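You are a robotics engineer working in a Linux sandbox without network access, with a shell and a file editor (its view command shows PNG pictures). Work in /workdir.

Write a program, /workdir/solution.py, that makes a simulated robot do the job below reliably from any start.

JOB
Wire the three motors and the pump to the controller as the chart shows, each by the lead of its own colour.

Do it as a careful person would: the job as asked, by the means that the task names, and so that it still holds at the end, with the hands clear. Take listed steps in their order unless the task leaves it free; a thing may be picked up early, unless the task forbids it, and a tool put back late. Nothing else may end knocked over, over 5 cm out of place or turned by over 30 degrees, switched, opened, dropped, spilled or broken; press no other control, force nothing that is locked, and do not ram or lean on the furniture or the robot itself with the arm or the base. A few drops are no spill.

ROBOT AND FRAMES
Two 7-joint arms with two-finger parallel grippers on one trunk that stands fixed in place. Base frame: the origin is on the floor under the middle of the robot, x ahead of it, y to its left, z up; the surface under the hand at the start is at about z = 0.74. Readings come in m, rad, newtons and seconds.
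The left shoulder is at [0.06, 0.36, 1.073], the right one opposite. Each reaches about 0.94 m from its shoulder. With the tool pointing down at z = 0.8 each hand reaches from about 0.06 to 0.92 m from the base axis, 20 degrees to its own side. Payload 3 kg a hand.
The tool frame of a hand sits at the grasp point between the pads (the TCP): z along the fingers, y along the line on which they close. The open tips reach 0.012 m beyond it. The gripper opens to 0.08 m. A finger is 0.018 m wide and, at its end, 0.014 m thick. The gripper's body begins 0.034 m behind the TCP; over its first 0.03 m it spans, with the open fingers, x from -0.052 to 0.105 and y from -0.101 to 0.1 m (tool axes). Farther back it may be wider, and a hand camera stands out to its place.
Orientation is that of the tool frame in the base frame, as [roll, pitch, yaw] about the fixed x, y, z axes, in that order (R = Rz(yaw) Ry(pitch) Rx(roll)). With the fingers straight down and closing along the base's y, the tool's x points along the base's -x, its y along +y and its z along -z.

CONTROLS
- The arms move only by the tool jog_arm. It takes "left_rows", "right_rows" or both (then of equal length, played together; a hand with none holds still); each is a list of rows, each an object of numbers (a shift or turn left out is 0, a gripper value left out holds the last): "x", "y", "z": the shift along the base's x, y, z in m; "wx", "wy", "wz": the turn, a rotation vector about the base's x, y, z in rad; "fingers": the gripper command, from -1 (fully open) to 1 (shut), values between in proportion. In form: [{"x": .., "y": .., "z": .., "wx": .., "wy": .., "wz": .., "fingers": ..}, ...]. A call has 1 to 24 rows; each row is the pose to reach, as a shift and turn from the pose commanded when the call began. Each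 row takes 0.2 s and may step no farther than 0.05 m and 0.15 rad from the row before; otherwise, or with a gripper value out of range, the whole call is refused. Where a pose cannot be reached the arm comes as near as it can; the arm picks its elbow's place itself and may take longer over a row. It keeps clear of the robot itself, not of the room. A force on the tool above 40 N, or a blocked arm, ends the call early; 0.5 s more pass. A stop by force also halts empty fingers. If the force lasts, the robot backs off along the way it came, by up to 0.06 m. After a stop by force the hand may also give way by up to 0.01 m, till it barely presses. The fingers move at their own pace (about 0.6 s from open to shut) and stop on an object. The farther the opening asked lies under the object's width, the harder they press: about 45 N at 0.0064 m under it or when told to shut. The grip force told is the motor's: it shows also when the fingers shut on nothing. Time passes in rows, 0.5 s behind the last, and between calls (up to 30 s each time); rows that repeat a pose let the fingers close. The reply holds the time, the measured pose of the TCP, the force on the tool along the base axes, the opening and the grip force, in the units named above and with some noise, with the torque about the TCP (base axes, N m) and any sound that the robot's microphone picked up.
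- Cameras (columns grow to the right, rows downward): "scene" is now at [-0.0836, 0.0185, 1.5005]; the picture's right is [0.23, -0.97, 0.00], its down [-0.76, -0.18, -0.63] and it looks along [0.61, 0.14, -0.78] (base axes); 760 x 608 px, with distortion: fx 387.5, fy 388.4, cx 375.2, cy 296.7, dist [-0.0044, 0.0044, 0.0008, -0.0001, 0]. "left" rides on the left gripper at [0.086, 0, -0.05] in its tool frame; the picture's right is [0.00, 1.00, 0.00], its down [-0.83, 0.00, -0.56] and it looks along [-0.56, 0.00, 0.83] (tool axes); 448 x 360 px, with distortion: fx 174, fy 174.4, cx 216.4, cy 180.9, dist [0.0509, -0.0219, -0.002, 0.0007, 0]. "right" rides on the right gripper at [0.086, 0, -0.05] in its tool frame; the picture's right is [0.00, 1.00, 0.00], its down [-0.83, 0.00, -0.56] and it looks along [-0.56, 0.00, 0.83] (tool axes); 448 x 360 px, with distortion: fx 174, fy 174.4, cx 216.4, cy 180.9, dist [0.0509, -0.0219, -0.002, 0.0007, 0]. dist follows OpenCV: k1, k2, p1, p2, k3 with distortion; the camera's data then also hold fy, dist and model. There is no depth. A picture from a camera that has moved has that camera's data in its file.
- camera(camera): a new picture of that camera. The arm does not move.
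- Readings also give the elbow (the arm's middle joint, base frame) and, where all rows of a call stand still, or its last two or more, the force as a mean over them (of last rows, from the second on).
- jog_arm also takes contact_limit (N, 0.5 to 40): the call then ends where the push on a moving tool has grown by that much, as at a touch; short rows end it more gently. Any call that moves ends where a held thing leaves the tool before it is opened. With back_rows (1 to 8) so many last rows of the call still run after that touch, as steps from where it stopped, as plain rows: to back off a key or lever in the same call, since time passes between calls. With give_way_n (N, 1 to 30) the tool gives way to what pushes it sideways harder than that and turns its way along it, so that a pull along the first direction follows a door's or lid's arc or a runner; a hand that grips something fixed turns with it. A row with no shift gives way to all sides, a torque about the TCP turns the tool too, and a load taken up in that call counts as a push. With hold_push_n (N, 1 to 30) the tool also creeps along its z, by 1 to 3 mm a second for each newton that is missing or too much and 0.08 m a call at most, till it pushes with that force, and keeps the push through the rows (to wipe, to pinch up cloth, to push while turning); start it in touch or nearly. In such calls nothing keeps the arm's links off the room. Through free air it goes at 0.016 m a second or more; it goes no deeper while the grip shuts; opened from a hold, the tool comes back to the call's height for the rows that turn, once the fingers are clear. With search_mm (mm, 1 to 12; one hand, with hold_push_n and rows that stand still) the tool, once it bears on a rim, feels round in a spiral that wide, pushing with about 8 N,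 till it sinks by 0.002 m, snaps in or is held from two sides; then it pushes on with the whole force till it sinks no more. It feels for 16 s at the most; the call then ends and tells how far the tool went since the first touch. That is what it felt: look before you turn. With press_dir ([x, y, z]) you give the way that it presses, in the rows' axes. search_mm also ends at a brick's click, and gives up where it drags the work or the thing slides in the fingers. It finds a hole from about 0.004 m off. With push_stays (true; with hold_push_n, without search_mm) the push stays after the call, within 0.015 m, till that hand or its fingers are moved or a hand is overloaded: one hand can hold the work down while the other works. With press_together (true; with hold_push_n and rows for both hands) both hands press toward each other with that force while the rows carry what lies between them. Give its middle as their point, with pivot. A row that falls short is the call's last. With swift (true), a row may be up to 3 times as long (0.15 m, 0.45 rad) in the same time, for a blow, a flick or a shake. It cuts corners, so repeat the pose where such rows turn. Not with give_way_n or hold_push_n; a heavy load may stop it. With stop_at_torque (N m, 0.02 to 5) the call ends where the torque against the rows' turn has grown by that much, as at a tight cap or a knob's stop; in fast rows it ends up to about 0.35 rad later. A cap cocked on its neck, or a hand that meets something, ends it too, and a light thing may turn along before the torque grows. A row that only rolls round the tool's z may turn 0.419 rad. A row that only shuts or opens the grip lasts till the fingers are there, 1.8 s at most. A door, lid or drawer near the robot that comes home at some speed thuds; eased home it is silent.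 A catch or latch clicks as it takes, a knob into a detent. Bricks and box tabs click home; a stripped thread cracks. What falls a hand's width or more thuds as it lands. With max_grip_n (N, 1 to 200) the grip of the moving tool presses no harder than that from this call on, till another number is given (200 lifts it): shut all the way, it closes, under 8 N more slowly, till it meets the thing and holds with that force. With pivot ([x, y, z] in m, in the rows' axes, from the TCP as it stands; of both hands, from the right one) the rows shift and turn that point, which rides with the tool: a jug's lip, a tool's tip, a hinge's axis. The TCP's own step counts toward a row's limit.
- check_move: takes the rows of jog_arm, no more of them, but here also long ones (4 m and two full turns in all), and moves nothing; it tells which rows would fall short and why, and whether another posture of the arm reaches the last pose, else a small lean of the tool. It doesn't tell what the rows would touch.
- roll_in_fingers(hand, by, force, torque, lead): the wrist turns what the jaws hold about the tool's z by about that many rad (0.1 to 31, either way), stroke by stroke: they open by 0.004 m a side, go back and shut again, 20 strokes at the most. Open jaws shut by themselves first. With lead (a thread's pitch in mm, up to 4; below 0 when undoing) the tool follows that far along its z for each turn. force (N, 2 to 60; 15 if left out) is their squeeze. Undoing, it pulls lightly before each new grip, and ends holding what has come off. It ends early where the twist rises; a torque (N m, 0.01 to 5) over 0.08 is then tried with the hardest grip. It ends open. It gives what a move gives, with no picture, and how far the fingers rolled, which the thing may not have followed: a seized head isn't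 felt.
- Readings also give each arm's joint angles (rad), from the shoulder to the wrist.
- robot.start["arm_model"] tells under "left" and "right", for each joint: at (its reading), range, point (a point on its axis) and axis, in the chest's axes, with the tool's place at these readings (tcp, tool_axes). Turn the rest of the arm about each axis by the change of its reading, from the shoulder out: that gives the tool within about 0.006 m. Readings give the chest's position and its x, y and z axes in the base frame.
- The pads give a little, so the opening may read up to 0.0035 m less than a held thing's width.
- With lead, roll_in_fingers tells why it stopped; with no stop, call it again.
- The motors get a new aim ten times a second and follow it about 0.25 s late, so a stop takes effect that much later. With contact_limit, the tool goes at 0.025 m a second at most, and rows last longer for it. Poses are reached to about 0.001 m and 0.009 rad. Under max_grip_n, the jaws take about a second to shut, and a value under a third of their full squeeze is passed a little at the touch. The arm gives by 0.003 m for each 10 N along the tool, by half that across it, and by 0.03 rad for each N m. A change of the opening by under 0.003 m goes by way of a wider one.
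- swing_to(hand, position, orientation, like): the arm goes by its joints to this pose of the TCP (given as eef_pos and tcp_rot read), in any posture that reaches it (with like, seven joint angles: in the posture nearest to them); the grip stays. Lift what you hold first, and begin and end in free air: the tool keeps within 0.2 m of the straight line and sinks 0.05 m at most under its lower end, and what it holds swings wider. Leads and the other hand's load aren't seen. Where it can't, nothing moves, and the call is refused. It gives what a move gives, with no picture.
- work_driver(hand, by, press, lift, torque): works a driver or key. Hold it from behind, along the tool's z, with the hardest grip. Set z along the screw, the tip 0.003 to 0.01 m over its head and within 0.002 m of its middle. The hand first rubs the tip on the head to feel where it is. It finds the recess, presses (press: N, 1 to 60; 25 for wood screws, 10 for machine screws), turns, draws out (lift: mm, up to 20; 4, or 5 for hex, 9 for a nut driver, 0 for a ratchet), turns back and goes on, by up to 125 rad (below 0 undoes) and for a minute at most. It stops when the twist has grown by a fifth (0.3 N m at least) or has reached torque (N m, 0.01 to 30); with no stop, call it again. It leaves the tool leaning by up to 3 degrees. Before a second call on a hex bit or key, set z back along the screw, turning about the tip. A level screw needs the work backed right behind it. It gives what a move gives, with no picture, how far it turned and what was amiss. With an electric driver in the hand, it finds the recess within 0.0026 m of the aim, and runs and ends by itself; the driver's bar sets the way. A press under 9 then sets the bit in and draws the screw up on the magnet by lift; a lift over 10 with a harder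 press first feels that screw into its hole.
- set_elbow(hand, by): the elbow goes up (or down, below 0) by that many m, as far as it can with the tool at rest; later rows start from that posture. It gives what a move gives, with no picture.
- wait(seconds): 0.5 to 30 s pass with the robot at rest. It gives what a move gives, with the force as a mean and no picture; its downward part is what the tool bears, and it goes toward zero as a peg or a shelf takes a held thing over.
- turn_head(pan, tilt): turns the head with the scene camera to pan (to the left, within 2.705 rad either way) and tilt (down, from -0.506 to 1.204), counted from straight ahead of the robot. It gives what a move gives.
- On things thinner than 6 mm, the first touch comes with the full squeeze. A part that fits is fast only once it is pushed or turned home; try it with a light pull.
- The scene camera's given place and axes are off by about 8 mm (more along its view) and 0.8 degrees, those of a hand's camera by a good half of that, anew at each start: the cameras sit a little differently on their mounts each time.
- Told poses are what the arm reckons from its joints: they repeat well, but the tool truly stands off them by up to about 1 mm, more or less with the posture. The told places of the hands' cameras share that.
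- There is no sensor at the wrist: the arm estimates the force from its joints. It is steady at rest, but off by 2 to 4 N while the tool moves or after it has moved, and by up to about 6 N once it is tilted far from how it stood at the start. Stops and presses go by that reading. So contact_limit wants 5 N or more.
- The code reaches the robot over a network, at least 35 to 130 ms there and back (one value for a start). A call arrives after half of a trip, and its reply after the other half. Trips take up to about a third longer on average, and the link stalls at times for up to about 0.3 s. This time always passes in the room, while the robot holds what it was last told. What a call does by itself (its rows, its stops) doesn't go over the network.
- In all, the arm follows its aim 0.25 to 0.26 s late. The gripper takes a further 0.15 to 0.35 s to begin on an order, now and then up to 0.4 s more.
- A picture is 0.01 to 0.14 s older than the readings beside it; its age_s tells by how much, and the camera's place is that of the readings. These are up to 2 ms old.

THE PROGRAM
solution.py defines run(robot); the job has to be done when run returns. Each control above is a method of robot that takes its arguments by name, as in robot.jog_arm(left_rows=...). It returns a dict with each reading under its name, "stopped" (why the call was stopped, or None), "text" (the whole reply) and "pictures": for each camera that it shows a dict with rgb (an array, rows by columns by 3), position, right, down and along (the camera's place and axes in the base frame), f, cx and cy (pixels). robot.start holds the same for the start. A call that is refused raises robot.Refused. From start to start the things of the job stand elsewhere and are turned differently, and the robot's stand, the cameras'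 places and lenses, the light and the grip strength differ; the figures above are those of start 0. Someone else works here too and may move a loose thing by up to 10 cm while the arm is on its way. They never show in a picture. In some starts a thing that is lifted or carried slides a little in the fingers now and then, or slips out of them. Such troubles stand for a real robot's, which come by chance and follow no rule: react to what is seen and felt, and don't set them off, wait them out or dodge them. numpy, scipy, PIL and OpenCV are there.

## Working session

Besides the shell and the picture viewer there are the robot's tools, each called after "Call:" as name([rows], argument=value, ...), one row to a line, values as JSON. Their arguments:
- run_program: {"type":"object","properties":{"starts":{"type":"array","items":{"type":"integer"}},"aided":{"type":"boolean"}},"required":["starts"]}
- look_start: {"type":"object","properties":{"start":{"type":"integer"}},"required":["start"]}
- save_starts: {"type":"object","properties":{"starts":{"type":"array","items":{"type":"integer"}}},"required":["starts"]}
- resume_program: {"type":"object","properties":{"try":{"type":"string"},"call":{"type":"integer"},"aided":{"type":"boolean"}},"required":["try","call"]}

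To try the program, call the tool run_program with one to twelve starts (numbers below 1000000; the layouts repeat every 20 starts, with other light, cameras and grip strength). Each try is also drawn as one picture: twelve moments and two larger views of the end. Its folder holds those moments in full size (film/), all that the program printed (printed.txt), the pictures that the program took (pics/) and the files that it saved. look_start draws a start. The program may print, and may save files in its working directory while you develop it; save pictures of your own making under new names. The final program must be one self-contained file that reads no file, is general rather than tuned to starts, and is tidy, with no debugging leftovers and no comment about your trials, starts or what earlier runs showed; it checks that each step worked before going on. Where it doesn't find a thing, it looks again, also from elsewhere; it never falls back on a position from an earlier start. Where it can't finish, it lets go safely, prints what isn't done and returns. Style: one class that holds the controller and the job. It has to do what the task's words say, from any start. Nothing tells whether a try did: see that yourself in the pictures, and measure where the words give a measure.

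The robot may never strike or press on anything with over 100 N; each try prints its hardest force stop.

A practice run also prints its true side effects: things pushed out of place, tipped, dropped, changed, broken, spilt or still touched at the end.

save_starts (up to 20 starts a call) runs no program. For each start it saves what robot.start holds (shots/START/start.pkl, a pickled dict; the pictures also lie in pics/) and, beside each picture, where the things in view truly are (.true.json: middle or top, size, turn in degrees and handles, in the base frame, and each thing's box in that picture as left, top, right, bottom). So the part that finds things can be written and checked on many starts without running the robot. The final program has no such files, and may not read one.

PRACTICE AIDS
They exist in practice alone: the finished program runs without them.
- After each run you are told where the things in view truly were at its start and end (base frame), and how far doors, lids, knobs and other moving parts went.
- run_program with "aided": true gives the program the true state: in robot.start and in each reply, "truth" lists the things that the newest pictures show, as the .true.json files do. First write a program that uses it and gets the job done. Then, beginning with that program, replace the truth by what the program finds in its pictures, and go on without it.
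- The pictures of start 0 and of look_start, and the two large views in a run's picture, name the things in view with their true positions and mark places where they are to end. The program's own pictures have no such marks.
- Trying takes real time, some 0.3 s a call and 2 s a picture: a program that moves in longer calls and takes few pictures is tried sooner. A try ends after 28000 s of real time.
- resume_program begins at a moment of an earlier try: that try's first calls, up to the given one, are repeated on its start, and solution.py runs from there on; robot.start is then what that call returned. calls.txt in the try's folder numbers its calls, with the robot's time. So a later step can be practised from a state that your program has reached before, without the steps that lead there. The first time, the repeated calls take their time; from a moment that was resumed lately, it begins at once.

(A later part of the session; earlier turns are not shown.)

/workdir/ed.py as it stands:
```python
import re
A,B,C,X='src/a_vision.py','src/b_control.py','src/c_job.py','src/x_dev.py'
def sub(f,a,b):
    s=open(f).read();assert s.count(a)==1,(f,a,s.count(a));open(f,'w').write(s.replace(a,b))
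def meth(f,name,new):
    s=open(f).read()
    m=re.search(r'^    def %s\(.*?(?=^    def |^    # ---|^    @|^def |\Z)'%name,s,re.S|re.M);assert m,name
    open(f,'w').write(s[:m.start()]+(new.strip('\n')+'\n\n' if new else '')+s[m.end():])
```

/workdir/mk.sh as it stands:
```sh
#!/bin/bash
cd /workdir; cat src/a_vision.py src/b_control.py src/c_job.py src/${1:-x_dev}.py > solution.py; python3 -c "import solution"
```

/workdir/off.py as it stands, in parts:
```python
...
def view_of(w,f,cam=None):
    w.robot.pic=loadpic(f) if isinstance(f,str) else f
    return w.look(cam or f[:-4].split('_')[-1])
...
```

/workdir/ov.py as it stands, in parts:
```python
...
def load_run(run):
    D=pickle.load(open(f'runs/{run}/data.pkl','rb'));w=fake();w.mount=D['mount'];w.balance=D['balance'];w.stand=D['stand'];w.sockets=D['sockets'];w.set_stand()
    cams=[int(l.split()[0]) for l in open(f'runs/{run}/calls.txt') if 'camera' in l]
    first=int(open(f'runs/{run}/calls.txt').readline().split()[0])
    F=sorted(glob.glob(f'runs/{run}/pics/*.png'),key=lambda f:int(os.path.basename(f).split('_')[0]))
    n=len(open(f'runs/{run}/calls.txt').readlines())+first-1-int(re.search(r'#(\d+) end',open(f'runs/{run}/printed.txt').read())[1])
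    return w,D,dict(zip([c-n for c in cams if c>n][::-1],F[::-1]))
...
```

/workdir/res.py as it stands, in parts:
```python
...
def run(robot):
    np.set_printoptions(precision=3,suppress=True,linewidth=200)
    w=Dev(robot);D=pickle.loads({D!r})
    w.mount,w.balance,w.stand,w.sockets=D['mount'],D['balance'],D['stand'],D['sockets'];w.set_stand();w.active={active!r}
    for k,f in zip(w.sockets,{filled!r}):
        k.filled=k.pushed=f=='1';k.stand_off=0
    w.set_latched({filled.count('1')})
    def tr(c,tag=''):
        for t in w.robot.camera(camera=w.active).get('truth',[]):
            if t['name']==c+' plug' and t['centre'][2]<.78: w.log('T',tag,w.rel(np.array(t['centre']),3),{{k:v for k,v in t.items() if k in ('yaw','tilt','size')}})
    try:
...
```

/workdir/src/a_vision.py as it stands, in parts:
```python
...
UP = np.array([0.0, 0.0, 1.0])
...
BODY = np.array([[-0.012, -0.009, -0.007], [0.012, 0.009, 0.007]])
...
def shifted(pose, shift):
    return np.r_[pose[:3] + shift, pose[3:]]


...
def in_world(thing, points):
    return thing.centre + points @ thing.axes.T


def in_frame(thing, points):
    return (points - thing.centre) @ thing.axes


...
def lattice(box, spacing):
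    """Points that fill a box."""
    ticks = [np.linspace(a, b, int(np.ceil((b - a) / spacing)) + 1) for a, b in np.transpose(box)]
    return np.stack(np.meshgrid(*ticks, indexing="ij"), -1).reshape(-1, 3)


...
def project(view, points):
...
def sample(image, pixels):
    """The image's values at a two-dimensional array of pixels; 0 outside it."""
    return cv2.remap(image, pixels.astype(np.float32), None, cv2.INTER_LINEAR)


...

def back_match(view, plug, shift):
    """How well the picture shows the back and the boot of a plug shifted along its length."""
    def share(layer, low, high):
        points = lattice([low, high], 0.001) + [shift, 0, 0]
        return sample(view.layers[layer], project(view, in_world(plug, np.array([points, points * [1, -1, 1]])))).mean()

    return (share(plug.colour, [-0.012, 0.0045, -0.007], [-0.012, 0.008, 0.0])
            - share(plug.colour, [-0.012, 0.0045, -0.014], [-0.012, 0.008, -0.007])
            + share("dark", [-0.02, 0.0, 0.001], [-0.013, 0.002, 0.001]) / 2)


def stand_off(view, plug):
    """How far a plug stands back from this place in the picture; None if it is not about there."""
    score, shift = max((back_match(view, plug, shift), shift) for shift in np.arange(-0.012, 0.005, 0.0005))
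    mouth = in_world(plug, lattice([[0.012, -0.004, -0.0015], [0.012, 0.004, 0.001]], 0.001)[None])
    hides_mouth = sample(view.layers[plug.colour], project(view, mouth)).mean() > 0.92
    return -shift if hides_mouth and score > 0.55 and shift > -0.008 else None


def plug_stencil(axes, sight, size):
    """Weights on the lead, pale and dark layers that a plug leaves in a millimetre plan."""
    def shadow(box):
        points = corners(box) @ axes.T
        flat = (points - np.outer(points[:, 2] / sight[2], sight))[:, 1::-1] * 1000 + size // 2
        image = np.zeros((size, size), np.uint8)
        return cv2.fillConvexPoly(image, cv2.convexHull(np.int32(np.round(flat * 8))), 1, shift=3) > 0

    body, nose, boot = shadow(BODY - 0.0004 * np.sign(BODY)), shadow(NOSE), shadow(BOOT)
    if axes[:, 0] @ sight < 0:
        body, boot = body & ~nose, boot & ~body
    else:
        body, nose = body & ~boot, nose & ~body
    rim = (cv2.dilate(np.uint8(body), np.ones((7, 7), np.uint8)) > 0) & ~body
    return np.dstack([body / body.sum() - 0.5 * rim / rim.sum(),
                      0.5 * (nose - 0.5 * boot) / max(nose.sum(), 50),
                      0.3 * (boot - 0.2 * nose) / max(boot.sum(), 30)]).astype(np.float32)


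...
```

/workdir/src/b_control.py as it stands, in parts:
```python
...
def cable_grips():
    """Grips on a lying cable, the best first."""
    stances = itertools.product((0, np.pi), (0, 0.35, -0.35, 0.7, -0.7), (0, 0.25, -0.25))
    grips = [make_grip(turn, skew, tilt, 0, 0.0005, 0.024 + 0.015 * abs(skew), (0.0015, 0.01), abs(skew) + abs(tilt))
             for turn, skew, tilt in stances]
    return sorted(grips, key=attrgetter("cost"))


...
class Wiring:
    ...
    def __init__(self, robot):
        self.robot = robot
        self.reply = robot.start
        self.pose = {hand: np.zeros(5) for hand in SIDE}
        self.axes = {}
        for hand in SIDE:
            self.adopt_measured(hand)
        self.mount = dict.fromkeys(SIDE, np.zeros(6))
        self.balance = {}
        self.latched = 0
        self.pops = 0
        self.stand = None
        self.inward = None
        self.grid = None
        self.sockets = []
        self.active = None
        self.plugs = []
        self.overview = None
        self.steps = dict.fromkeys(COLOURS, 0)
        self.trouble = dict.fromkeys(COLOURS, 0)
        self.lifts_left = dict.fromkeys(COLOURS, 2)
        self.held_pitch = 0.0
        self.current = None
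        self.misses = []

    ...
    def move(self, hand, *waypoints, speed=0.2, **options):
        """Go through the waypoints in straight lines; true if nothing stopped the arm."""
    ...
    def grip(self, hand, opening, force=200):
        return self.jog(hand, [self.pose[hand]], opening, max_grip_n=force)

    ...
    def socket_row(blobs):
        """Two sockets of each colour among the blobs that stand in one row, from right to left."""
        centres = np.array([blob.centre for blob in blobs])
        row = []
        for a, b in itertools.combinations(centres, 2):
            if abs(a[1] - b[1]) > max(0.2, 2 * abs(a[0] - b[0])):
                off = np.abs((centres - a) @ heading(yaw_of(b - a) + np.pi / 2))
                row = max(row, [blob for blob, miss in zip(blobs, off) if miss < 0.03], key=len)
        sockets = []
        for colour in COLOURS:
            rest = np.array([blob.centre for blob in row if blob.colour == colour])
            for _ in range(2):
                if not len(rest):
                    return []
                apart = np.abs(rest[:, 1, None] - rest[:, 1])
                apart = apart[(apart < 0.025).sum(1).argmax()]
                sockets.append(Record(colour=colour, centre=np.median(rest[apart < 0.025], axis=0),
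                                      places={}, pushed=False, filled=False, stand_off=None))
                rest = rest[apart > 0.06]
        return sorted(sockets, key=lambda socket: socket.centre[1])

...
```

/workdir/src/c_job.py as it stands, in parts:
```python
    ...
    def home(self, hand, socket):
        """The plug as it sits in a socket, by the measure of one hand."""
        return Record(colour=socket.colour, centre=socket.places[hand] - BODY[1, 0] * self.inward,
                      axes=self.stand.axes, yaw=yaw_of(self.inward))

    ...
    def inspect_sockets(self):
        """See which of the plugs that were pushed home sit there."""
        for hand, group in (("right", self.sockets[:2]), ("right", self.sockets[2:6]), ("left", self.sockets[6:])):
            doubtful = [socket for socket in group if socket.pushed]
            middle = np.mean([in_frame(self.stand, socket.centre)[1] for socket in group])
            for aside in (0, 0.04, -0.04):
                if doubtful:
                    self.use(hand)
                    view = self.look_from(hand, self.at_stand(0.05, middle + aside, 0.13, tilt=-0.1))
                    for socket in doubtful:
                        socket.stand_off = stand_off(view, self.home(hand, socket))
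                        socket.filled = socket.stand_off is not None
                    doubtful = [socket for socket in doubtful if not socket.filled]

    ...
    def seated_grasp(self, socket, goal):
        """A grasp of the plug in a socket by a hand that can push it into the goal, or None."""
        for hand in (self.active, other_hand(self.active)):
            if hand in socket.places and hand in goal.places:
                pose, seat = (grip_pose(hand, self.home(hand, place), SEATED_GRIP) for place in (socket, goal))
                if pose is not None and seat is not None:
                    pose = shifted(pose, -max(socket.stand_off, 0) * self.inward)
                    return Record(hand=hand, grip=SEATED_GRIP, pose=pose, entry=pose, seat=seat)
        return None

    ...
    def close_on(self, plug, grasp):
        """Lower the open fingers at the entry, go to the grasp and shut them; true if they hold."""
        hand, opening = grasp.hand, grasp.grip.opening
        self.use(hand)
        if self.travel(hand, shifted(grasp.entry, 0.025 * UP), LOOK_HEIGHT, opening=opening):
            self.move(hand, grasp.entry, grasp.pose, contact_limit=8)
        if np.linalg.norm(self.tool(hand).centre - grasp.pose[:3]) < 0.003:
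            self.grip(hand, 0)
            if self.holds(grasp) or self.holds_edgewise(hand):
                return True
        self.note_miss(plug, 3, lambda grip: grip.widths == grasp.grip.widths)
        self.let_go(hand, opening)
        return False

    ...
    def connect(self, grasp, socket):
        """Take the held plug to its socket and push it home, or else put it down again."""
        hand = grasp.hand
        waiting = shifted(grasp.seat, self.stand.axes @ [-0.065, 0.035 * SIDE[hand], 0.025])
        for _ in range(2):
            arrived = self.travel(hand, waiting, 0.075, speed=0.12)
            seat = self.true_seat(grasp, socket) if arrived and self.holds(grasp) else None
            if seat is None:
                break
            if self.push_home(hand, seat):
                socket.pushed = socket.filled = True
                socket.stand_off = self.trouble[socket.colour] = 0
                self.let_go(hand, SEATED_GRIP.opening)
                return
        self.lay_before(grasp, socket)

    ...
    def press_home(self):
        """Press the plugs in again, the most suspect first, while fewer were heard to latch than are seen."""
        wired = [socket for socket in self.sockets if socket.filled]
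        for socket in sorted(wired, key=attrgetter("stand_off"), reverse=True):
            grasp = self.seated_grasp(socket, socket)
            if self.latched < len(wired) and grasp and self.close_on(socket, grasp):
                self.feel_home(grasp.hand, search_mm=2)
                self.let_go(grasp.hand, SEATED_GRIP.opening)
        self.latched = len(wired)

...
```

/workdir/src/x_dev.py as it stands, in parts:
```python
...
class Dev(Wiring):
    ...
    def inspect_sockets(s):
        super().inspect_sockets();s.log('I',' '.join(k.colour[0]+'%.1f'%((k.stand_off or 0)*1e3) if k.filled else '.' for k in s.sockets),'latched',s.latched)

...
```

View /workdir/v/z.png

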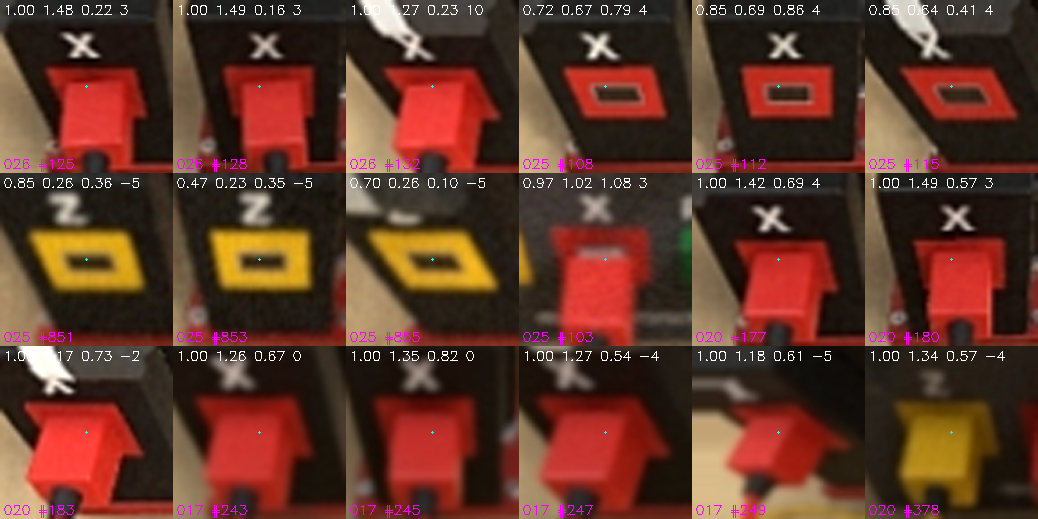

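```bash
cd /workdir && python3 - <<'E'
from ed import *
s=open(A).read();a=s.index("def back_match");b=s.index("def plug_stencil")
s=s[:a]+'''def mouth_cover(view, plug):
    """The strength of colour over a socket's mouth as a share of its frame's.

    A plug that is home hides the dark mouth and gives more than 1; one that is ajar shows a
    little of its pale nose and gives less.
    """
    def chroma(low, high):
        points = lattice([[0.012, *low], [0.012, *high]], 0.001)
        pixels = project(view, in_world(plug, np.array([points, points * [1, -1, 1]])))
        return sample(np.ptp(view.rgb, axis=2) * view.layers[plug.colour], pixels)

    return chroma([0, -0.002], [0.004, 0.002]).mean() / (np.median(chroma([0.009, -0.008], [0.012, 0.008])) + 0.01)


'''+s[b:];open(A,'w').write(s)
sub(C,"""                        socket.stand_off = stand_off(view, self.home(hand, socket))
                        socket.filled = socket.stand_off is not None
""","""                        socket.cover = mouth_cover(view, self.home(hand, socket))
                        socket.filled = socket.cover > 0.8
""")
sub(C,"""                    pose = shifted(pose, -max(socket.stand_off, 0) * self.inward)
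""","")
sub(C,"socket.stand_off = self.trouble","self.trouble")
sub(C,'key=attrgetter("stand_off"), reverse=True)','key=attrgetter("cover"))')
sub(B,"stand_off=None","cover=0.0")
sub(X,"'%.1f'%((k.stand_off or 0)*1e3) if k.filled else '.'","'%.2f'%k.cover if k.pushed else '.'")
E
sed -i 's/k.stand_off=0/k.cover=1/' res.py; ./mk.sh; cat > t11.py <<'E'
from ov import *
rows=[]
for run in [r[5:] for r in sorted(glob.glob('runs/0*_start*')) if r[5:8] in sys.argv[1:]]:
    w,D,F=load_run(run);L=[l for l in open(f'runs/{run}/printed.txt') if l.startswith('#') and '~' not in l]
    for a,l in zip(L,L[1:]):
        t=l.split()
        if t[1]!='I': continue
        lo,hi=int(a.split()[0][1:]),int(t[0][1:])
        for n in F:
            if not lo<n<=hi: continue
            v=view_of(w,F[n]);c=in_frame(w.stand,v.centre);hand='left' if 'left' in F[n] else 'right'
            if abs(c[2]-.188)>.012: continue
            for i,k in enumerate(w.sockets):
                if abs(in_frame(w.stand,k.centre)[1]-c[1])<.105 and hand in k.places:
                    rows.append((t[2+i]!='.',mouth_cover(v,w.home(hand,k)),run,n,i))
for f in (True,False):
    R=[r for r in rows if r[0]==f];print(f,len(R),np.percentile([r[1] for r in R],[0,2,5,50,95,98,100]).round(2))
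for r in rows:
    if r[0] and r[1]<.95 or not r[0] and r[1]>.6: print(r[0],'%.2f'%r[1],*r[2:])
E
python3 t11.py 017 020 024 025 026 | head -70
```

```text
True 508 [0.03 1.12 1.15 1.44 1.69 1.75 1.92]
False 334 [0.   0.   0.   0.12 0.59 0.67 1.42]
True 0.21 017_start48 462 3
True 0.15 017_start48 569 3
True 0.03 024_start75 33 7
True 0.03 024_start75 162 7
False 0.65 025_start75 112 7
False 0.60 025_start75 108 7
True 0.87 025_start75 103 4
False 0.75 025_start75 159 7
False 0.63 025_start75 1046 7
False 0.82 025_start75 1095 7
False 0.64 025_start75 1199 7
False 0.64 025_start75 1356 7
False 0.71 025_start75 1689 7
False 1.12 026_start75 132 7
False 1.42 026_start75 128 7
False 1.40 026_start75 125 7
False 0.61 026_start75 297 7
False 0.60 026_start75 1383 7
False 0.64 026_start75 1635 7
False 0.71 026_start75 1632 7
```

```bash
cd /workdir && python3 - <<'E'
from ed import *
s=open(A).read();a=s.index("    def chroma(low");b=s.index("def plug_stencil")
s=s[:a]+'''    def chroma(left, width, height):
        patch = lattice([[0.012, left - width / 2, -height / 2], [0.012, left + width / 2, height / 2]], 0.001)
        pixels = project(view, in_world(plug, patch[None]))
        return sample(np.ptp(view.rgb, axis=2) * view.layers[plug.colour], pixels)

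    frame = np.median([chroma(left, 0.003, 0.016) for left in (0.0105, -0.0105)])
    return min(chroma(left, 0.006, 0.004).mean() for left in (0.003, 0, -0.003)) / (frame + 0.01)


'''+s[b:];open(A,'w').write(s)
sub(C,"socket.cover > 0.8","socket.cover > 0.65")
E
./mk.sh; sed -i 's/r\[1\]>.6/r[1]>.45/' t11.py; python3 t11.py 017 020 024 025 026 | head -70; grep -n "40 N" -B3 -A1 runs/026_start75/printed.txt | cut -c1-140
```

```text
True 508 [0.02 1.1  1.13 1.39 1.63 1.69 1.86]
False 334 [0.   0.   0.   0.1  0.54 0.59 1.31]
True 0.05 017_start48 462 3
True 0.02 017_start48 569 3
True 0.03 024_start75 33 7
True 0.03 024_start75 162 7
False 0.56 025_start75 115 7
False 0.59 025_start75 112 7
False 0.54 025_start75 108 7
True 0.87 025_start75 103 4
False 0.58 025_start75 162 7
False 0.53 025_start75 159 7
False 0.46 025_start75 154 7
False 0.53 025_start75 915 7
False 0.58 025_start75 1046 7
False 0.76 025_start75 1095 7
False 0.57 025_start75 1199 7
False 0.54 025_start75 1289 7
False 0.59 025_start75 1356 7
False 0.66 025_start75 1689 7
False 0.52 025_start75 1874 7
False 1.11 026_start75 132 7
False 1.31 026_start75 128 7
False 1.31 026_start75 125 7
False 0.56 026_start75 305 7
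False 0.55 026_start75 297 7
True 0.64 026_start75 1174 5
False 0.52 026_start75 1390 7
False 0.53 026_start75 1383 7
False 0.51 026_start75 1380 7
False 0.58 026_start75 1635 7
False 0.60 026_start75 1632 7
False 0.55 026_start75 1629 7
50-#305 I g-0.5 y-1.5 . g-1.0 r-1.0 . . . latched 4
51-#314 S b(42,-74)60 b(66,-75)48 r(123,136)114 y(94,-92)-136/0.96 
52-#314  PULL yellow
53:#316    ~ the force on the tool passed its limit at 40 N (the readings  (107,-5,15)
54-#320  grasp y L t0 s0.70 ti0.25 op34 c2.9 e-20 (92,-13) FAILED -1.0
--
96-#545 I g-1.0 y-2.0 . g-1.0 r-1.0 . b-4.0 r1.0 latched 6
97-#549 S b(30,-137)-36 y(54,34)-156 
98-#549  PULL blue
99:#551    ~ the force on the tool passed its limit at 40 N (the readings  (77,-104,15)
100-#553  grasp b L t0 s0.70 ti0.25 op34 c2.0 e-10 (72,-104) FAILED -1.0
```

```bash
cd /workdir && python3 - <<'E'
from ed import *
s=open(A).read();a=s.index("    def chroma(left");b=s.index("def plug_stencil")
s=s[:a]+'''    def chroma(left, up, width, height):
        patch = lattice([[0, -width / 2, -height / 2], [0, width / 2, height / 2]], 0.001) + [BODY[1, 0], left, up]
        return sample(strength, project(view, in_world(plug, patch[None])))

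    strength = np.ptp(view.rgb, axis=2) * view.layers[plug.colour]
    frame = np.median([chroma(left, 0, 0.003, 0.016) for left in (0.0105, -0.0105)])
    mouth = min(chroma(left, up, 0.006, 0.002).mean() for left in (0.003, 0, -0.003) for up in (0.002, 0, -0.002))
    return mouth / (frame + 0.01)


'''+s[b:];open(A,'w').write(s)
sub(B,"tilt, 0, 0.0005, 0.024","tilt, 0, 0.001, 0.024")
sub(C,"""            self.move(hand, grasp.entry, grasp.pose, contact_limit=8)
""","""            sweep = [shifted(pose, max(0.002 - grasp.grip.floor, 0) * UP) for pose in (grasp.entry, grasp.pose)]
            self.move(hand, *sweep, grasp.pose, contact_limit=8)
""")
sub(C,"socket.cover > 0.65","socket.cover > 0.55")
E
./mk.sh; sed -i 's/r\[1\]>.45/r[1]>.4/' t11.py; python3 t11.py 017 020 024 025 026 | head -40
```

```text
True 508 [0.   1.   1.09 1.34 1.56 1.63 1.74]
False 334 [0.   0.   0.   0.04 0.18 0.21 1.23]
True 0.00 017_start48 462 3
True 0.01 017_start48 569 3
True 0.00 024_start75 33 7
True 0.00 024_start75 162 7
True 0.36 025_start75 103 4
True 0.53 025_start75 149 4
False 1.00 026_start75 132 7
False 1.23 026_start75 128 7
False 1.18 026_start75 125 7
True 0.48 026_start75 1174 5
True 0.93 026_start75 1166 5
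```

```bash
cd /workdir && ls && wc -l src/*.py && cat mk.sh && cat src/a_vision.py
```

```text
base_dev.py
cr.py
e1.py
e2.py
e3.py
e4.py
e5.py
e6.py
e7.py
e8.py
e9.py
ed.py
flt.py
ih.py
l.sh
lib.py
mk.sh
mont.py
off.py
ov.py
p.sh
pics
pv.py
q.sh
res.py
runs
shots
show.py
solution.py
src
src_012
src_017
st.py
st2.py
start0
t1.py
t10.py
t11.py
t12.py
t2.py
t3.py
t4.py
t5.py
t6.py
t7.py
t8.py
t9.py
v
  438 src/a_vision.py
  371 src/b_control.py
  573 src/c_job.py
   83 src/x_dev.py
   86 src/x_exp.py
    8 src/x_peek.py
  109 src/x_res.py
   28 src/x_survey.py
   19 src/x_wrist.py
    4 src/z_run.py
 1719 total
#!/bin/bash
cd /workdir; cat src/a_vision.py src/b_control.py src/c_job.py src/${1:-x_dev}.py > solution.py; python3 -c "import solution"
"""Wire the three motors and the pump to the controller, each by the lead of its own colour.

The chart joins every device to the controller socket of the same colour. The program
measures the eight sockets with the hand cameras, calibrating these on the way, and then
takes the plugs one at a time: look, grasp, check the grasp, push home, try with a pull.
A plug that cannot be grasped squarely where it lies is first laid where it can.

A tool pose is the array [x, y, z, yaw, tilt]: at yaw 0 the hand's camera looks along the
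base's x, and a positive tilt swings the fingertips ahead. A plug's own x points along its
nose and its y across its width. Lengths are in metres and angles in radians.
"""
import itertools
from functools import partial
from operator import attrgetter
from types import SimpleNamespace as Record

import cv2
import numpy as np
from scipy.optimize import least_squares
from scipy.spatial.transform import Rotation

COLOURS = ("red", "blue", "yellow", "green")
SIDE = {"left": 1, "right": -1}
UP = np.array([0.0, 0.0, 1.0])
ORIGIN = Record(centre=np.zeros(3), axes=np.eye(3))

# The parts, as boxes given by their lowest and highest corner.
BODY = np.array([[-0.012, -0.009, -0.007], [0.012, 0.009, 0.007]])
NOSE = np.array([[0.012, -0.006, -0.003], [0.021, 0.006, 0.003]])
BOOT = np.array([[-0.021, -0.003, -0.003], [-0.012, 0.003, 0.003]])
TAIL = np.array([[-0.08, -0.006, -0.005], [-0.012, 0.006, 0.003]])
FRAME = np.array([[0.0, -0.0131, -0.0111], [0.0, 0.0131, 0.0111]])
SEATED = np.array([[-0.045, -0.009, -0.007], [0.0, 0.009, 0.007]])
DEVICES = np.array([[[-0.012, -0.33, 0.0], [0.3, 0.33, 0.006]], [[0.0, -0.32, 0.0], [0.3, 0.32, 0.075]],
                    [[0.0, -0.09, 0.0], [0.3, 0.09, 0.086]], [[0.045, -0.32, 0.0], [0.3, 0.32, 0.096]],
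                    [[0.085, -1.0, 0.0], [0.3, 1.0, 1.0]]])
WORK_AREA = np.array([[-0.32, -0.4, 0.007], [0.0, 0.5, 0.007]])
BENCH_Z = 0.74
SOCKET_HEIGHT = 0.045
LOOK_HEIGHT = 0.095
LEAD_LENGTH = 0.5
PATIENCE = 5
WOOD = np.array([1.0, 0.83, 0.60])


# ---------------------------------------------------------------- geometry

def wrapped(angle):
    return (angle + np.pi) % (2 * np.pi) - np.pi


def heading(yaw):
    return np.array([np.cos(yaw), np.sin(yaw), 0.0])


def yaw_of(vector):
    return np.arctan2(vector[1], vector[0])


def turned(yaw, pitch=0.0, roll=0.0):
    return Rotation.from_euler("xyz", [roll, pitch, yaw]).as_matrix()


def tool_axes(pose):
    return turned(pose[3], -pose[4]) * [-1, 1, -1]


def shifted(pose, shift):
    return np.r_[pose[:3] + shift, pose[3:]]


def corners(box):
    return np.array(list(itertools.product(*box.T)))


def in_world(thing, points):
    return thing.centre + points @ thing.axes.T


def in_frame(thing, points):
    return (points - thing.centre) @ thing.axes


def nudged(thing, change):
    """A copy of a thing, shifted and turned by six numbers in its own axes."""
    axes = thing.axes @ Rotation.from_rotvec(change[3:]).as_matrix()
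    return Record(**{**vars(thing), "centre": in_world(thing, change[:3]), "axes": axes})


def carried(thing, old, new):
    """A copy of a thing that rode along while a frame went from its old place to a new one."""
    return Record(**{**vars(thing), "centre": in_world(new, in_frame(old, thing.centre)),
                     "axes": new.axes @ old.axes.T @ thing.axes})


def pitch_between(one, other):
    return Rotation.from_matrix(one.axes.T @ other.axes).as_rotvec()[1]


def apart(one, other):
    return np.linalg.norm(one.centre - other.centre)


def bend_of(plug):
    """About where the lead of a lying plug doubles back."""
    return plug.centre - LEAD_LENGTH / 2 * heading(plug.yaw)


def box_distance(box, points):
    return np.linalg.norm(points - np.clip(points, box[0], box[1]), axis=-1)


def lattice(box, spacing):
    """Points that fill a box."""
    ticks = [np.linspace(a, b, int(np.ceil((b - a) / spacing)) + 1) for a, b in np.transpose(box)]
    return np.stack(np.meshgrid(*ticks, indexing="ij"), -1).reshape(-1, 3)


# ---------------------------------------------------------------- pictures

def camera_frame(picture):
    axes = np.transpose([picture["right"], picture["down"], picture["along"]])
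    return Record(centre=np.array(picture["position"], float), axes=Rotation.from_matrix(axes).as_matrix())


def project(view, points):
    seen = in_frame(view, points)
    depth = np.maximum(seen[..., 2], 1e-3)
    x, y = np.clip(seen[..., 0] / depth, -5, 5), np.clip(seen[..., 1] / depth, -5, 5)
    r2 = np.minimum(x * x + y * y, 3.0)
    k1, k2, p1, p2, k3 = view.dist
    gain = 1 + r2 * (k1 + r2 * (k2 + r2 * k3))
    bent = np.stack([x * gain + 2 * p1 * x * y + p2 * (r2 + 2 * x * x),
                     y * gain + 2 * p2 * x * y + p1 * (r2 + 2 * y * y)], -1)
    return bent * np.diag(view.matrix)[:2] + view.matrix[:2, 2]


def ray(view, pixel):
    flat = cv2.undistortPoints(np.array([[pixel]], float), view.matrix, view.dist).ravel()
    return view.axes @ np.r_[flat, 1.0]


def sample(image, pixels):
    """The image's values at a two-dimensional array of pixels; 0 outside it."""
    return cv2.remap(image, pixels.astype(np.float32), None, cv2.INTER_LINEAR)


def ramp(value, zero, one):
    return np.clip((value - zero) / (one - zero), 0, 1)


def wood_colour(rgb):
    """The colour of the bench in a picture."""
    hue, sat, value = cv2.split(cv2.cvtColor(rgb, cv2.COLOR_RGB2HSV))
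    wooden = (hue > 20) & (hue < 50) & (sat > 0.27) & (sat < 0.6) & (value > 0.25)
    return np.median(rgb[wooden], axis=0) if wooden.sum() > 500 else 0.55 * WOOD


def colour_layers(rgb):
    """How much each pixel looks like a lead, the bench, a pale nose or a dark part."""
    hue, sat, value = cv2.split(cv2.cvtColor(cv2.GaussianBlur(rgb, (0, 0), 0.7), cv2.COLOR_RGB2HSV))
    value = value / float(wood_colour(rgb)[0])

    def near(middle, span):
        return ramp(np.abs((hue - middle + 180) % 360 - 180), span + 4, span - 4)

    vivid = ramp(sat * value, 0.07, 0.15)
    layers = {"red": np.minimum(near(357, 18), ramp(sat, 0.38, 0.52)),
              "blue": np.minimum(near(222, 28), ramp(sat, 0.28, 0.44)),
              "green": np.minimum(near(132, 45), ramp(sat, 0.26, 0.42)),
              "yellow": np.minimum(near(47, 12), ramp(sat * hue / 60, 0.36, 0.48))}
    layers = {colour: np.minimum(layer, vivid) for colour, layer in layers.items()}
    layers["lead"] = np.max(list(layers.values()), axis=0)
    plain = 1 - layers["lead"]
    layers["rich"] = ramp(sat, 0.5, 0.6) * vivid
    layers["pale"] = ramp(sat, 0.33, 0.18) * ramp(value, 0.45, 0.7)
    layers["dark"] = ramp(value, 0.7, 0.45) * plain
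    layers["wood"] = near(35, 16) * ramp(sat, 0.15, 0.25) * ramp(value, 0.3, 0.42) * plain
    layers["seen"] = np.ones_like(plain)
    return layers


def silhouette(view, thing, shape, grow):
    """A mask of the picture where a convex part of a thing is, grown by so many pixels."""
    pixels = np.int32(np.round(8 * project(view, in_world(thing, shape))))
    mask = cv2.fillConvexPoly(np.zeros(view.rgb.shape[:2], np.uint8), cv2.convexHull(pixels), 1, shift=3)
    return np.float32(cv2.dilate(mask, np.ones((2 * grow + 1,) * 2, np.uint8)))


def outline(view, thing, shape):
    """Evenly spaced points on a convex part's outline, and its normals there in the picture."""
    pixels = project(view, in_world(thing, shape))
    hull = cv2.convexHull(np.float32(pixels), returnPoints=False).ravel()
    hull = np.r_[hull, hull[0]]
    edges = np.diff(pixels[hull], axis=0)
    lengths = np.linalg.norm(edges, axis=1) + 1e-9
    marks = np.r_[0, np.cumsum(lengths)]
    stops = np.linspace(0, marks[-1], int(np.clip(marks[-1] / 2, 8, 80)) + 2)[1:-1]
    points = np.transpose([np.interp(stops, marks, column) for column in shape[hull].T])
    normals = edges[:, ::-1] * [1, -1] / lengths[:, None]
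    return points, normals[np.searchsorted(marks, stops) - 1]


def outline_hits(view, thing, shape, layer, reach, hidden=None):
    """Where a layer of the picture has the edge that belongs to each point of an outline."""
    points, normals = outline(view, thing, shape)
    start = project(view, in_world(thing, points))
    shown = np.ones(len(start), bool) if hidden is None else sample(hidden, start[None])[0] < 0.5

    def across(image, steps):
        return sample(image, start[:, None] + steps[..., None] * normals[:, None])

    steps = np.arange(-reach, reach + 1.5, 0.25)
    inside = across(view.layers[layer], steps[None]) > 0.5
    gaps = np.where(inside[:, :-1] & ~inside[:, 1:], np.abs(steps[:-1] - 0.5), np.inf)
    offsets = steps[gaps.argmin(1)] - 0.25
    for _ in range(3):
        window = offsets[:, None] + np.linspace(-2, 2, 17)
        profile = across(view.rgb, window)
        outer = profile[:, -3:].mean(1, keepdims=True)
        contrast = profile[:, :3].mean(1, keepdims=True) - outer
        filled = ((profile - outer) * contrast).sum(2) / ((contrast ** 2).sum(2) + 1e-6)
        offsets = offsets + 4.25 * (np.clip(filled, 0, 1).mean(1) - 0.5)
    hits = start + offsets[:, None] * normals
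    found = shown & np.isfinite(gaps.min(1)) & (np.abs(offsets) < reach)
    found &= across(view.layers["seen"], window).min(1) > 0.99
    return Record(points=points[found], normals=normals[found], pixels=hits[found], tried=shown.sum())


def edge_misses(view, thing, hits):
    return ((project(view, in_world(thing, hits.points)) - hits.pixels) * hits.normals).sum(1)


def tempered(misses, scale):
    """Residuals in which outliers count for little."""
    return np.sign(misses) * np.sqrt(np.log1p((misses / scale) ** 2))


def plug_shapes():
    """The plug's rounded body, its nose and its tapering boot as sets of points."""
    rounding = np.array([way for way in itertools.product((-1, 0, 1), repeat=3) if any(way)])
    rounding = 0.0012 * rounding / np.linalg.norm(rounding, axis=1, keepdims=True)
    body = (corners(BODY - 0.0012 * np.sign(BODY))[:, None] + rounding).reshape(-1, 3)
    boot = [[x, radius * np.cos(angle), radius * np.sin(angle)]
            for x, radius in ((-0.012, 0.0038), (-0.021, 0.0026)) for angle in np.radians(range(0, 360, 30))]
    return body, corners(NOSE), np.array(boot)


def fit_plug(view, plug, freedom):
    """Move a plug until its outlines fit the picture; `fit` is the share of them that does."""
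    change, freedom = np.zeros(6), np.array(freedom)
    body, nose, boot = plug_shapes()
    parts = [(boot, "dark"), (body, plug.colour), (nose, "pale")]
    if in_frame(plug, view.centre)[0] > 0:
        parts.reverse()

    def misses(change, all_hits):
        moved = nudged(plug, change * freedom)
        return np.concatenate([edge_misses(view, moved, hits) for hits in all_hits])

    for reach in (5, 3, 1.5):
        moved = nudged(plug, change * freedom)
        all_hits, nearer = [], np.zeros_like(view.layers["seen"])
        for shape, layer in parts:
            all_hits.append(outline_hits(view, moved, shape, layer, reach, hidden=nearer))
            nearer += silhouette(view, moved, shape, 1)
        change = least_squares(lambda x: np.r_[tempered(misses(x, all_hits), reach / 2), x], change).x
    fitted = nudged(plug, change * freedom)
    fitted.fit = (np.abs(misses(change, all_hits)) < 0.8).sum() / sum(hits.tried for hits in all_hits)
    return fitted


def mouth_cover(view, plug):
    """The strength of colour over a socket's mouth as a share of its frame's.

    A plug that is home hides the dark mouth and gives more than 1; one that is ajar shows a
    little of its pale nose and gives less.
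    """
    def chroma(left, up, width, height):
        patch = lattice([[0, -width / 2, -height / 2], [0, width / 2, height / 2]], 0.001) + [BODY[1, 0], left, up]
        return sample(strength, project(view, in_world(plug, patch[None])))

    strength = np.ptp(view.rgb, axis=2) * view.layers[plug.colour]
    frame = np.median([chroma(left, 0, 0.003, 0.016) for left in (0.0105, -0.0105)])
    mouth = min(chroma(left, up, 0.006, 0.002).mean() for left in (0.003, 0, -0.003) for up in (0.002, 0, -0.002))
    return mouth / (frame + 0.01)


def plug_stencil(axes, sight, size):
    """Weights on the lead, pale and dark layers that a plug leaves in a millimetre plan."""
    def shadow(box):
        points = corners(box) @ axes.T
        flat = (points - np.outer(points[:, 2] / sight[2], sight))[:, 1::-1] * 1000 + size // 2
        image = np.zeros((size, size), np.uint8)
        return cv2.fillConvexPoly(image, cv2.convexHull(np.int32(np.round(flat * 8))), 1, shift=3) > 0

    body, nose, boot = shadow(BODY - 0.0004 * np.sign(BODY)), shadow(NOSE), shadow(BOOT)
    if axes[:, 0] @ sight < 0:
        body, boot = body & ~nose, boot & ~body
    else:
        body, nose = body & ~boot, nose & ~body
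    rim = (cv2.dilate(np.uint8(body), np.ones((7, 7), np.uint8)) > 0) & ~body
    return np.dstack([body / body.sum() - 0.5 * rim / rim.sum(),
                      0.5 * (nose - 0.5 * boot) / max(nose.sum(), 50),
                      0.3 * (boot - 0.2 * nose) / max(boot.sum(), 30)]).astype(np.float32)


def plan_of(view, colour, grid):
    """A lead's own, the pale and the dark layer on a millimetre grid, bridged under other cables."""
    def disc(size):
        return cv2.getStructuringElement(cv2.MORPH_ELLIPSE, (size, size))

    pixels = project(view, grid)
    own, pale, dark, lead = (sample(view.layers[name], pixels) for name in (colour, "pale", "dark", "lead"))
    crossed = cv2.dilate(lead - own, disc(31)) * cv2.dilate(sample(view.layers["rich"], pixels), disc(3))
    bridged = cv2.morphologyEx(own, cv2.MORPH_CLOSE, disc(17)) * np.maximum(crossed, cv2.dilate(lead - own, disc(5)))
    veiled = 0.45 * cv2.morphologyEx(lead - own, cv2.MORPH_TOPHAT, disc(11))
    return np.dstack([np.max([own, bridged, veiled], axis=0), pale, dark])


def match_plug(view, colour, near, span):
    """The lying plug that best explains the picture within span millimetres of a point."""
    size = 65
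    ticks = np.arange(-(size // 2) - span, size // 2 + span + 1) / 1000
    grid = near + np.stack(np.meshgrid(ticks, ticks, [0.0], indexing="ij"), -1)[:, :, 0]
    plan = plan_of(view, colour, grid)

    def best_at(yaw):
        scores = cv2.matchTemplate(plan, plug_stencil(turned(yaw), near - view.centre, size), cv2.TM_CCORR)
        _, score, _, (column, row) = cv2.minMaxLoc(scores)
        return Record(colour=colour, centre=grid[row + size // 2, column + size // 2], axes=turned(yaw),
                      yaw=wrapped(yaw), score=score, view=view)

    rough = max(map(best_at, np.radians(np.arange(0, 360, 12))), key=attrgetter("score"))
    return max(map(best_at, rough.yaw + np.radians(np.arange(-8, 9, 2))), key=attrgetter("score"))


def find_plugs(view, grid):
    """The plugs that lie within a millimetre grid of points at their height."""
    plugs = []
    for colour in COLOURS:
        mask = np.uint8(plan_of(view, colour, grid)[..., 0] > 0.5)
        thickness = cv2.distanceTransform(np.pad(mask, 1), cv2.DIST_L2, 5)[1:-1, 1:-1].copy()
        for _ in range(5):
            _, thickest, _, (column, row) = cv2.minMaxLoc(thickness)
            if thickest < 4.2:
                break
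            cv2.circle(thickness, (column, row), 15, 0, -1)
            plugs.append(match_plug(view, colour, grid[row, column], 10))
    return plugs


def cable_runs(view, colour, grid):
    """Straight stretches of a cable that lie clear of other leads, each given as if a plug lay there."""
    pixels = project(view, grid - 0.004 * UP)
    own = grid[sample(view.layers[colour], pixels) > 0.5]
    others = grid[sample(view.layers["lead"] - view.layers[colour], pixels) > 0.5]
    runs = []
    for point in own[::15]:
        near = own[np.linalg.norm(own - point, axis=1) < 0.015]
        crowd = np.sum(np.linalg.norm(others - point, axis=1) < 0.015)
        _, spread, ways = np.linalg.svd((near - near.mean(0)) / np.sqrt(len(near)), full_matrices=False)
        if len(near) > 60 and crowd < 5 and spread[1] < min(0.0035, spread[0] / 2):
            yaw = yaw_of(ways[0])
            runs.append(Record(colour=colour, centre=near.mean(0), axes=turned(yaw), yaw=yaw, view=view))
    return runs


def stray_cables(plug):
    """The leads in the plug's picture, less the plug itself and the cable right behind it."""
    own = sum(silhouette(plug.view, plug, corners(box), 3) for box in (BODY, TAIL))
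    return plug.view.layers["lead"] - plug.view.layers[plug.colour] * np.minimum(own, 1)


def lies_over(view, upper, lower, region):
    """Whether the lead of one colour hides a piece of another lead's cable in a region of the picture."""
    _, labels, stats, _ = cv2.connectedComponentsWithStats(np.uint8(view.layers[lower] > 0.3))
    pieces = [np.uint8(labels == label) for label in np.flatnonzero(stats[:, cv2.CC_STAT_AREA] > 15) if label]
    near = sum(cv2.dilate(piece, np.ones((11, 11), np.uint8)) for piece in pieces)
    return ((near > 1) & (view.layers[upper] * region > 0.5)).any()


def frame_blobs(view):
    """Coloured patches of a socket's size on a dark face."""
    blobs = []
    for colour in COLOURS:
        mask = np.uint8(view.layers[colour] > 0.5)
        for contour in cv2.findContours(mask, cv2.RETR_EXTERNAL, cv2.CHAIN_APPROX_NONE)[0]:
            if len(contour) < 12:
                continue
            patch = cv2.fillConvexPoly(np.zeros_like(mask), cv2.convexHull(contour), 1)
            rim = cv2.dilate(patch, np.ones((7, 7), np.uint8)) > cv2.dilate(patch, np.ones((3, 3), np.uint8))
            pixel = np.argwhere(patch).mean(0)[::-1]
            sight = ray(view, pixel)
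            if view.layers["dark"][rim].mean() < 0.7 or sight[2] > -0.05:
                continue
            centre = view.centre + sight * (BENCH_Z + SOCKET_HEIGHT - view.centre[2]) / sight[2]
            outline = cv2.convexHull(np.float32(project(view, centre + corners(FRAME))))
            shared = cv2.intersectConvexConvex(outline, np.float32(cv2.convexHull(contour)))[0]
            if shared > 0.35 * max(cv2.contourArea(outline), patch.sum()):
                blobs.append(Record(colour=colour, centre=centre, pixel=pixel))
    return blobs


def adjust(views, sockets):
    """Solve for a camera's error on its mount and for the sockets' places together."""
    freedom = np.r_[[0.003] * 3, [0.006] * 3, [0.03] * 3 * len(sockets)]

    def state(x):
        x = x * freedom
        return ([nudged(view, x[:6]) for view in views],
                [nudged(socket, np.r_[shift, 0, 0, 0]) for socket, shift in zip(sockets, x[6:].reshape(-1, 3))])

    def blob_residuals(x, pairs):
        cameras, frames = state(x)
        misses = [project(cameras[i], frames[j].centre) - pixel for i, j, pixel in pairs]
        return np.r_[6 * tempered(np.ravel(misses), 4.0), x]

    def edge_residuals(x, pairs):
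        cameras, frames = state(x)
        misses = [tempered(edge_misses(cameras[i], frames[j], hits), 0.6) for i, j, hits in pairs]
        return np.concatenate(misses + [x])

    pairs = [(i, j, blob.pixel) for i, view in enumerate(views) for blob in frame_blobs(view)
             for j, socket in enumerate(sockets)
             if blob.colour == socket.colour and np.linalg.norm(blob.centre - socket.centre) < 0.08]
    x = least_squares(blob_residuals, np.zeros(len(freedom)), args=(pairs,)).x
    for reach in (3, 1.5):
        cameras, frames = state(x)
        pairs = [(i, j, outline_hits(camera, frame, corners(FRAME), frame.colour, reach))
                 for i, camera in enumerate(cameras) for j, frame in enumerate(frames)
                 if np.linalg.norm(frame.centre - camera.centre) < 0.33]
        pairs = [(i, j, hits) for i, j, hits in pairs if len(hits.points) > 0.6 * hits.tried]
        x = least_squares(edge_residuals, x, args=(pairs,), max_nfev=15).x
    sightings = [sum(j == index for _, j, _ in pairs) for index in range(len(sockets))]
    return (x * freedom)[:6], [frame.centre for frame in state(x)[1]], sightings
```

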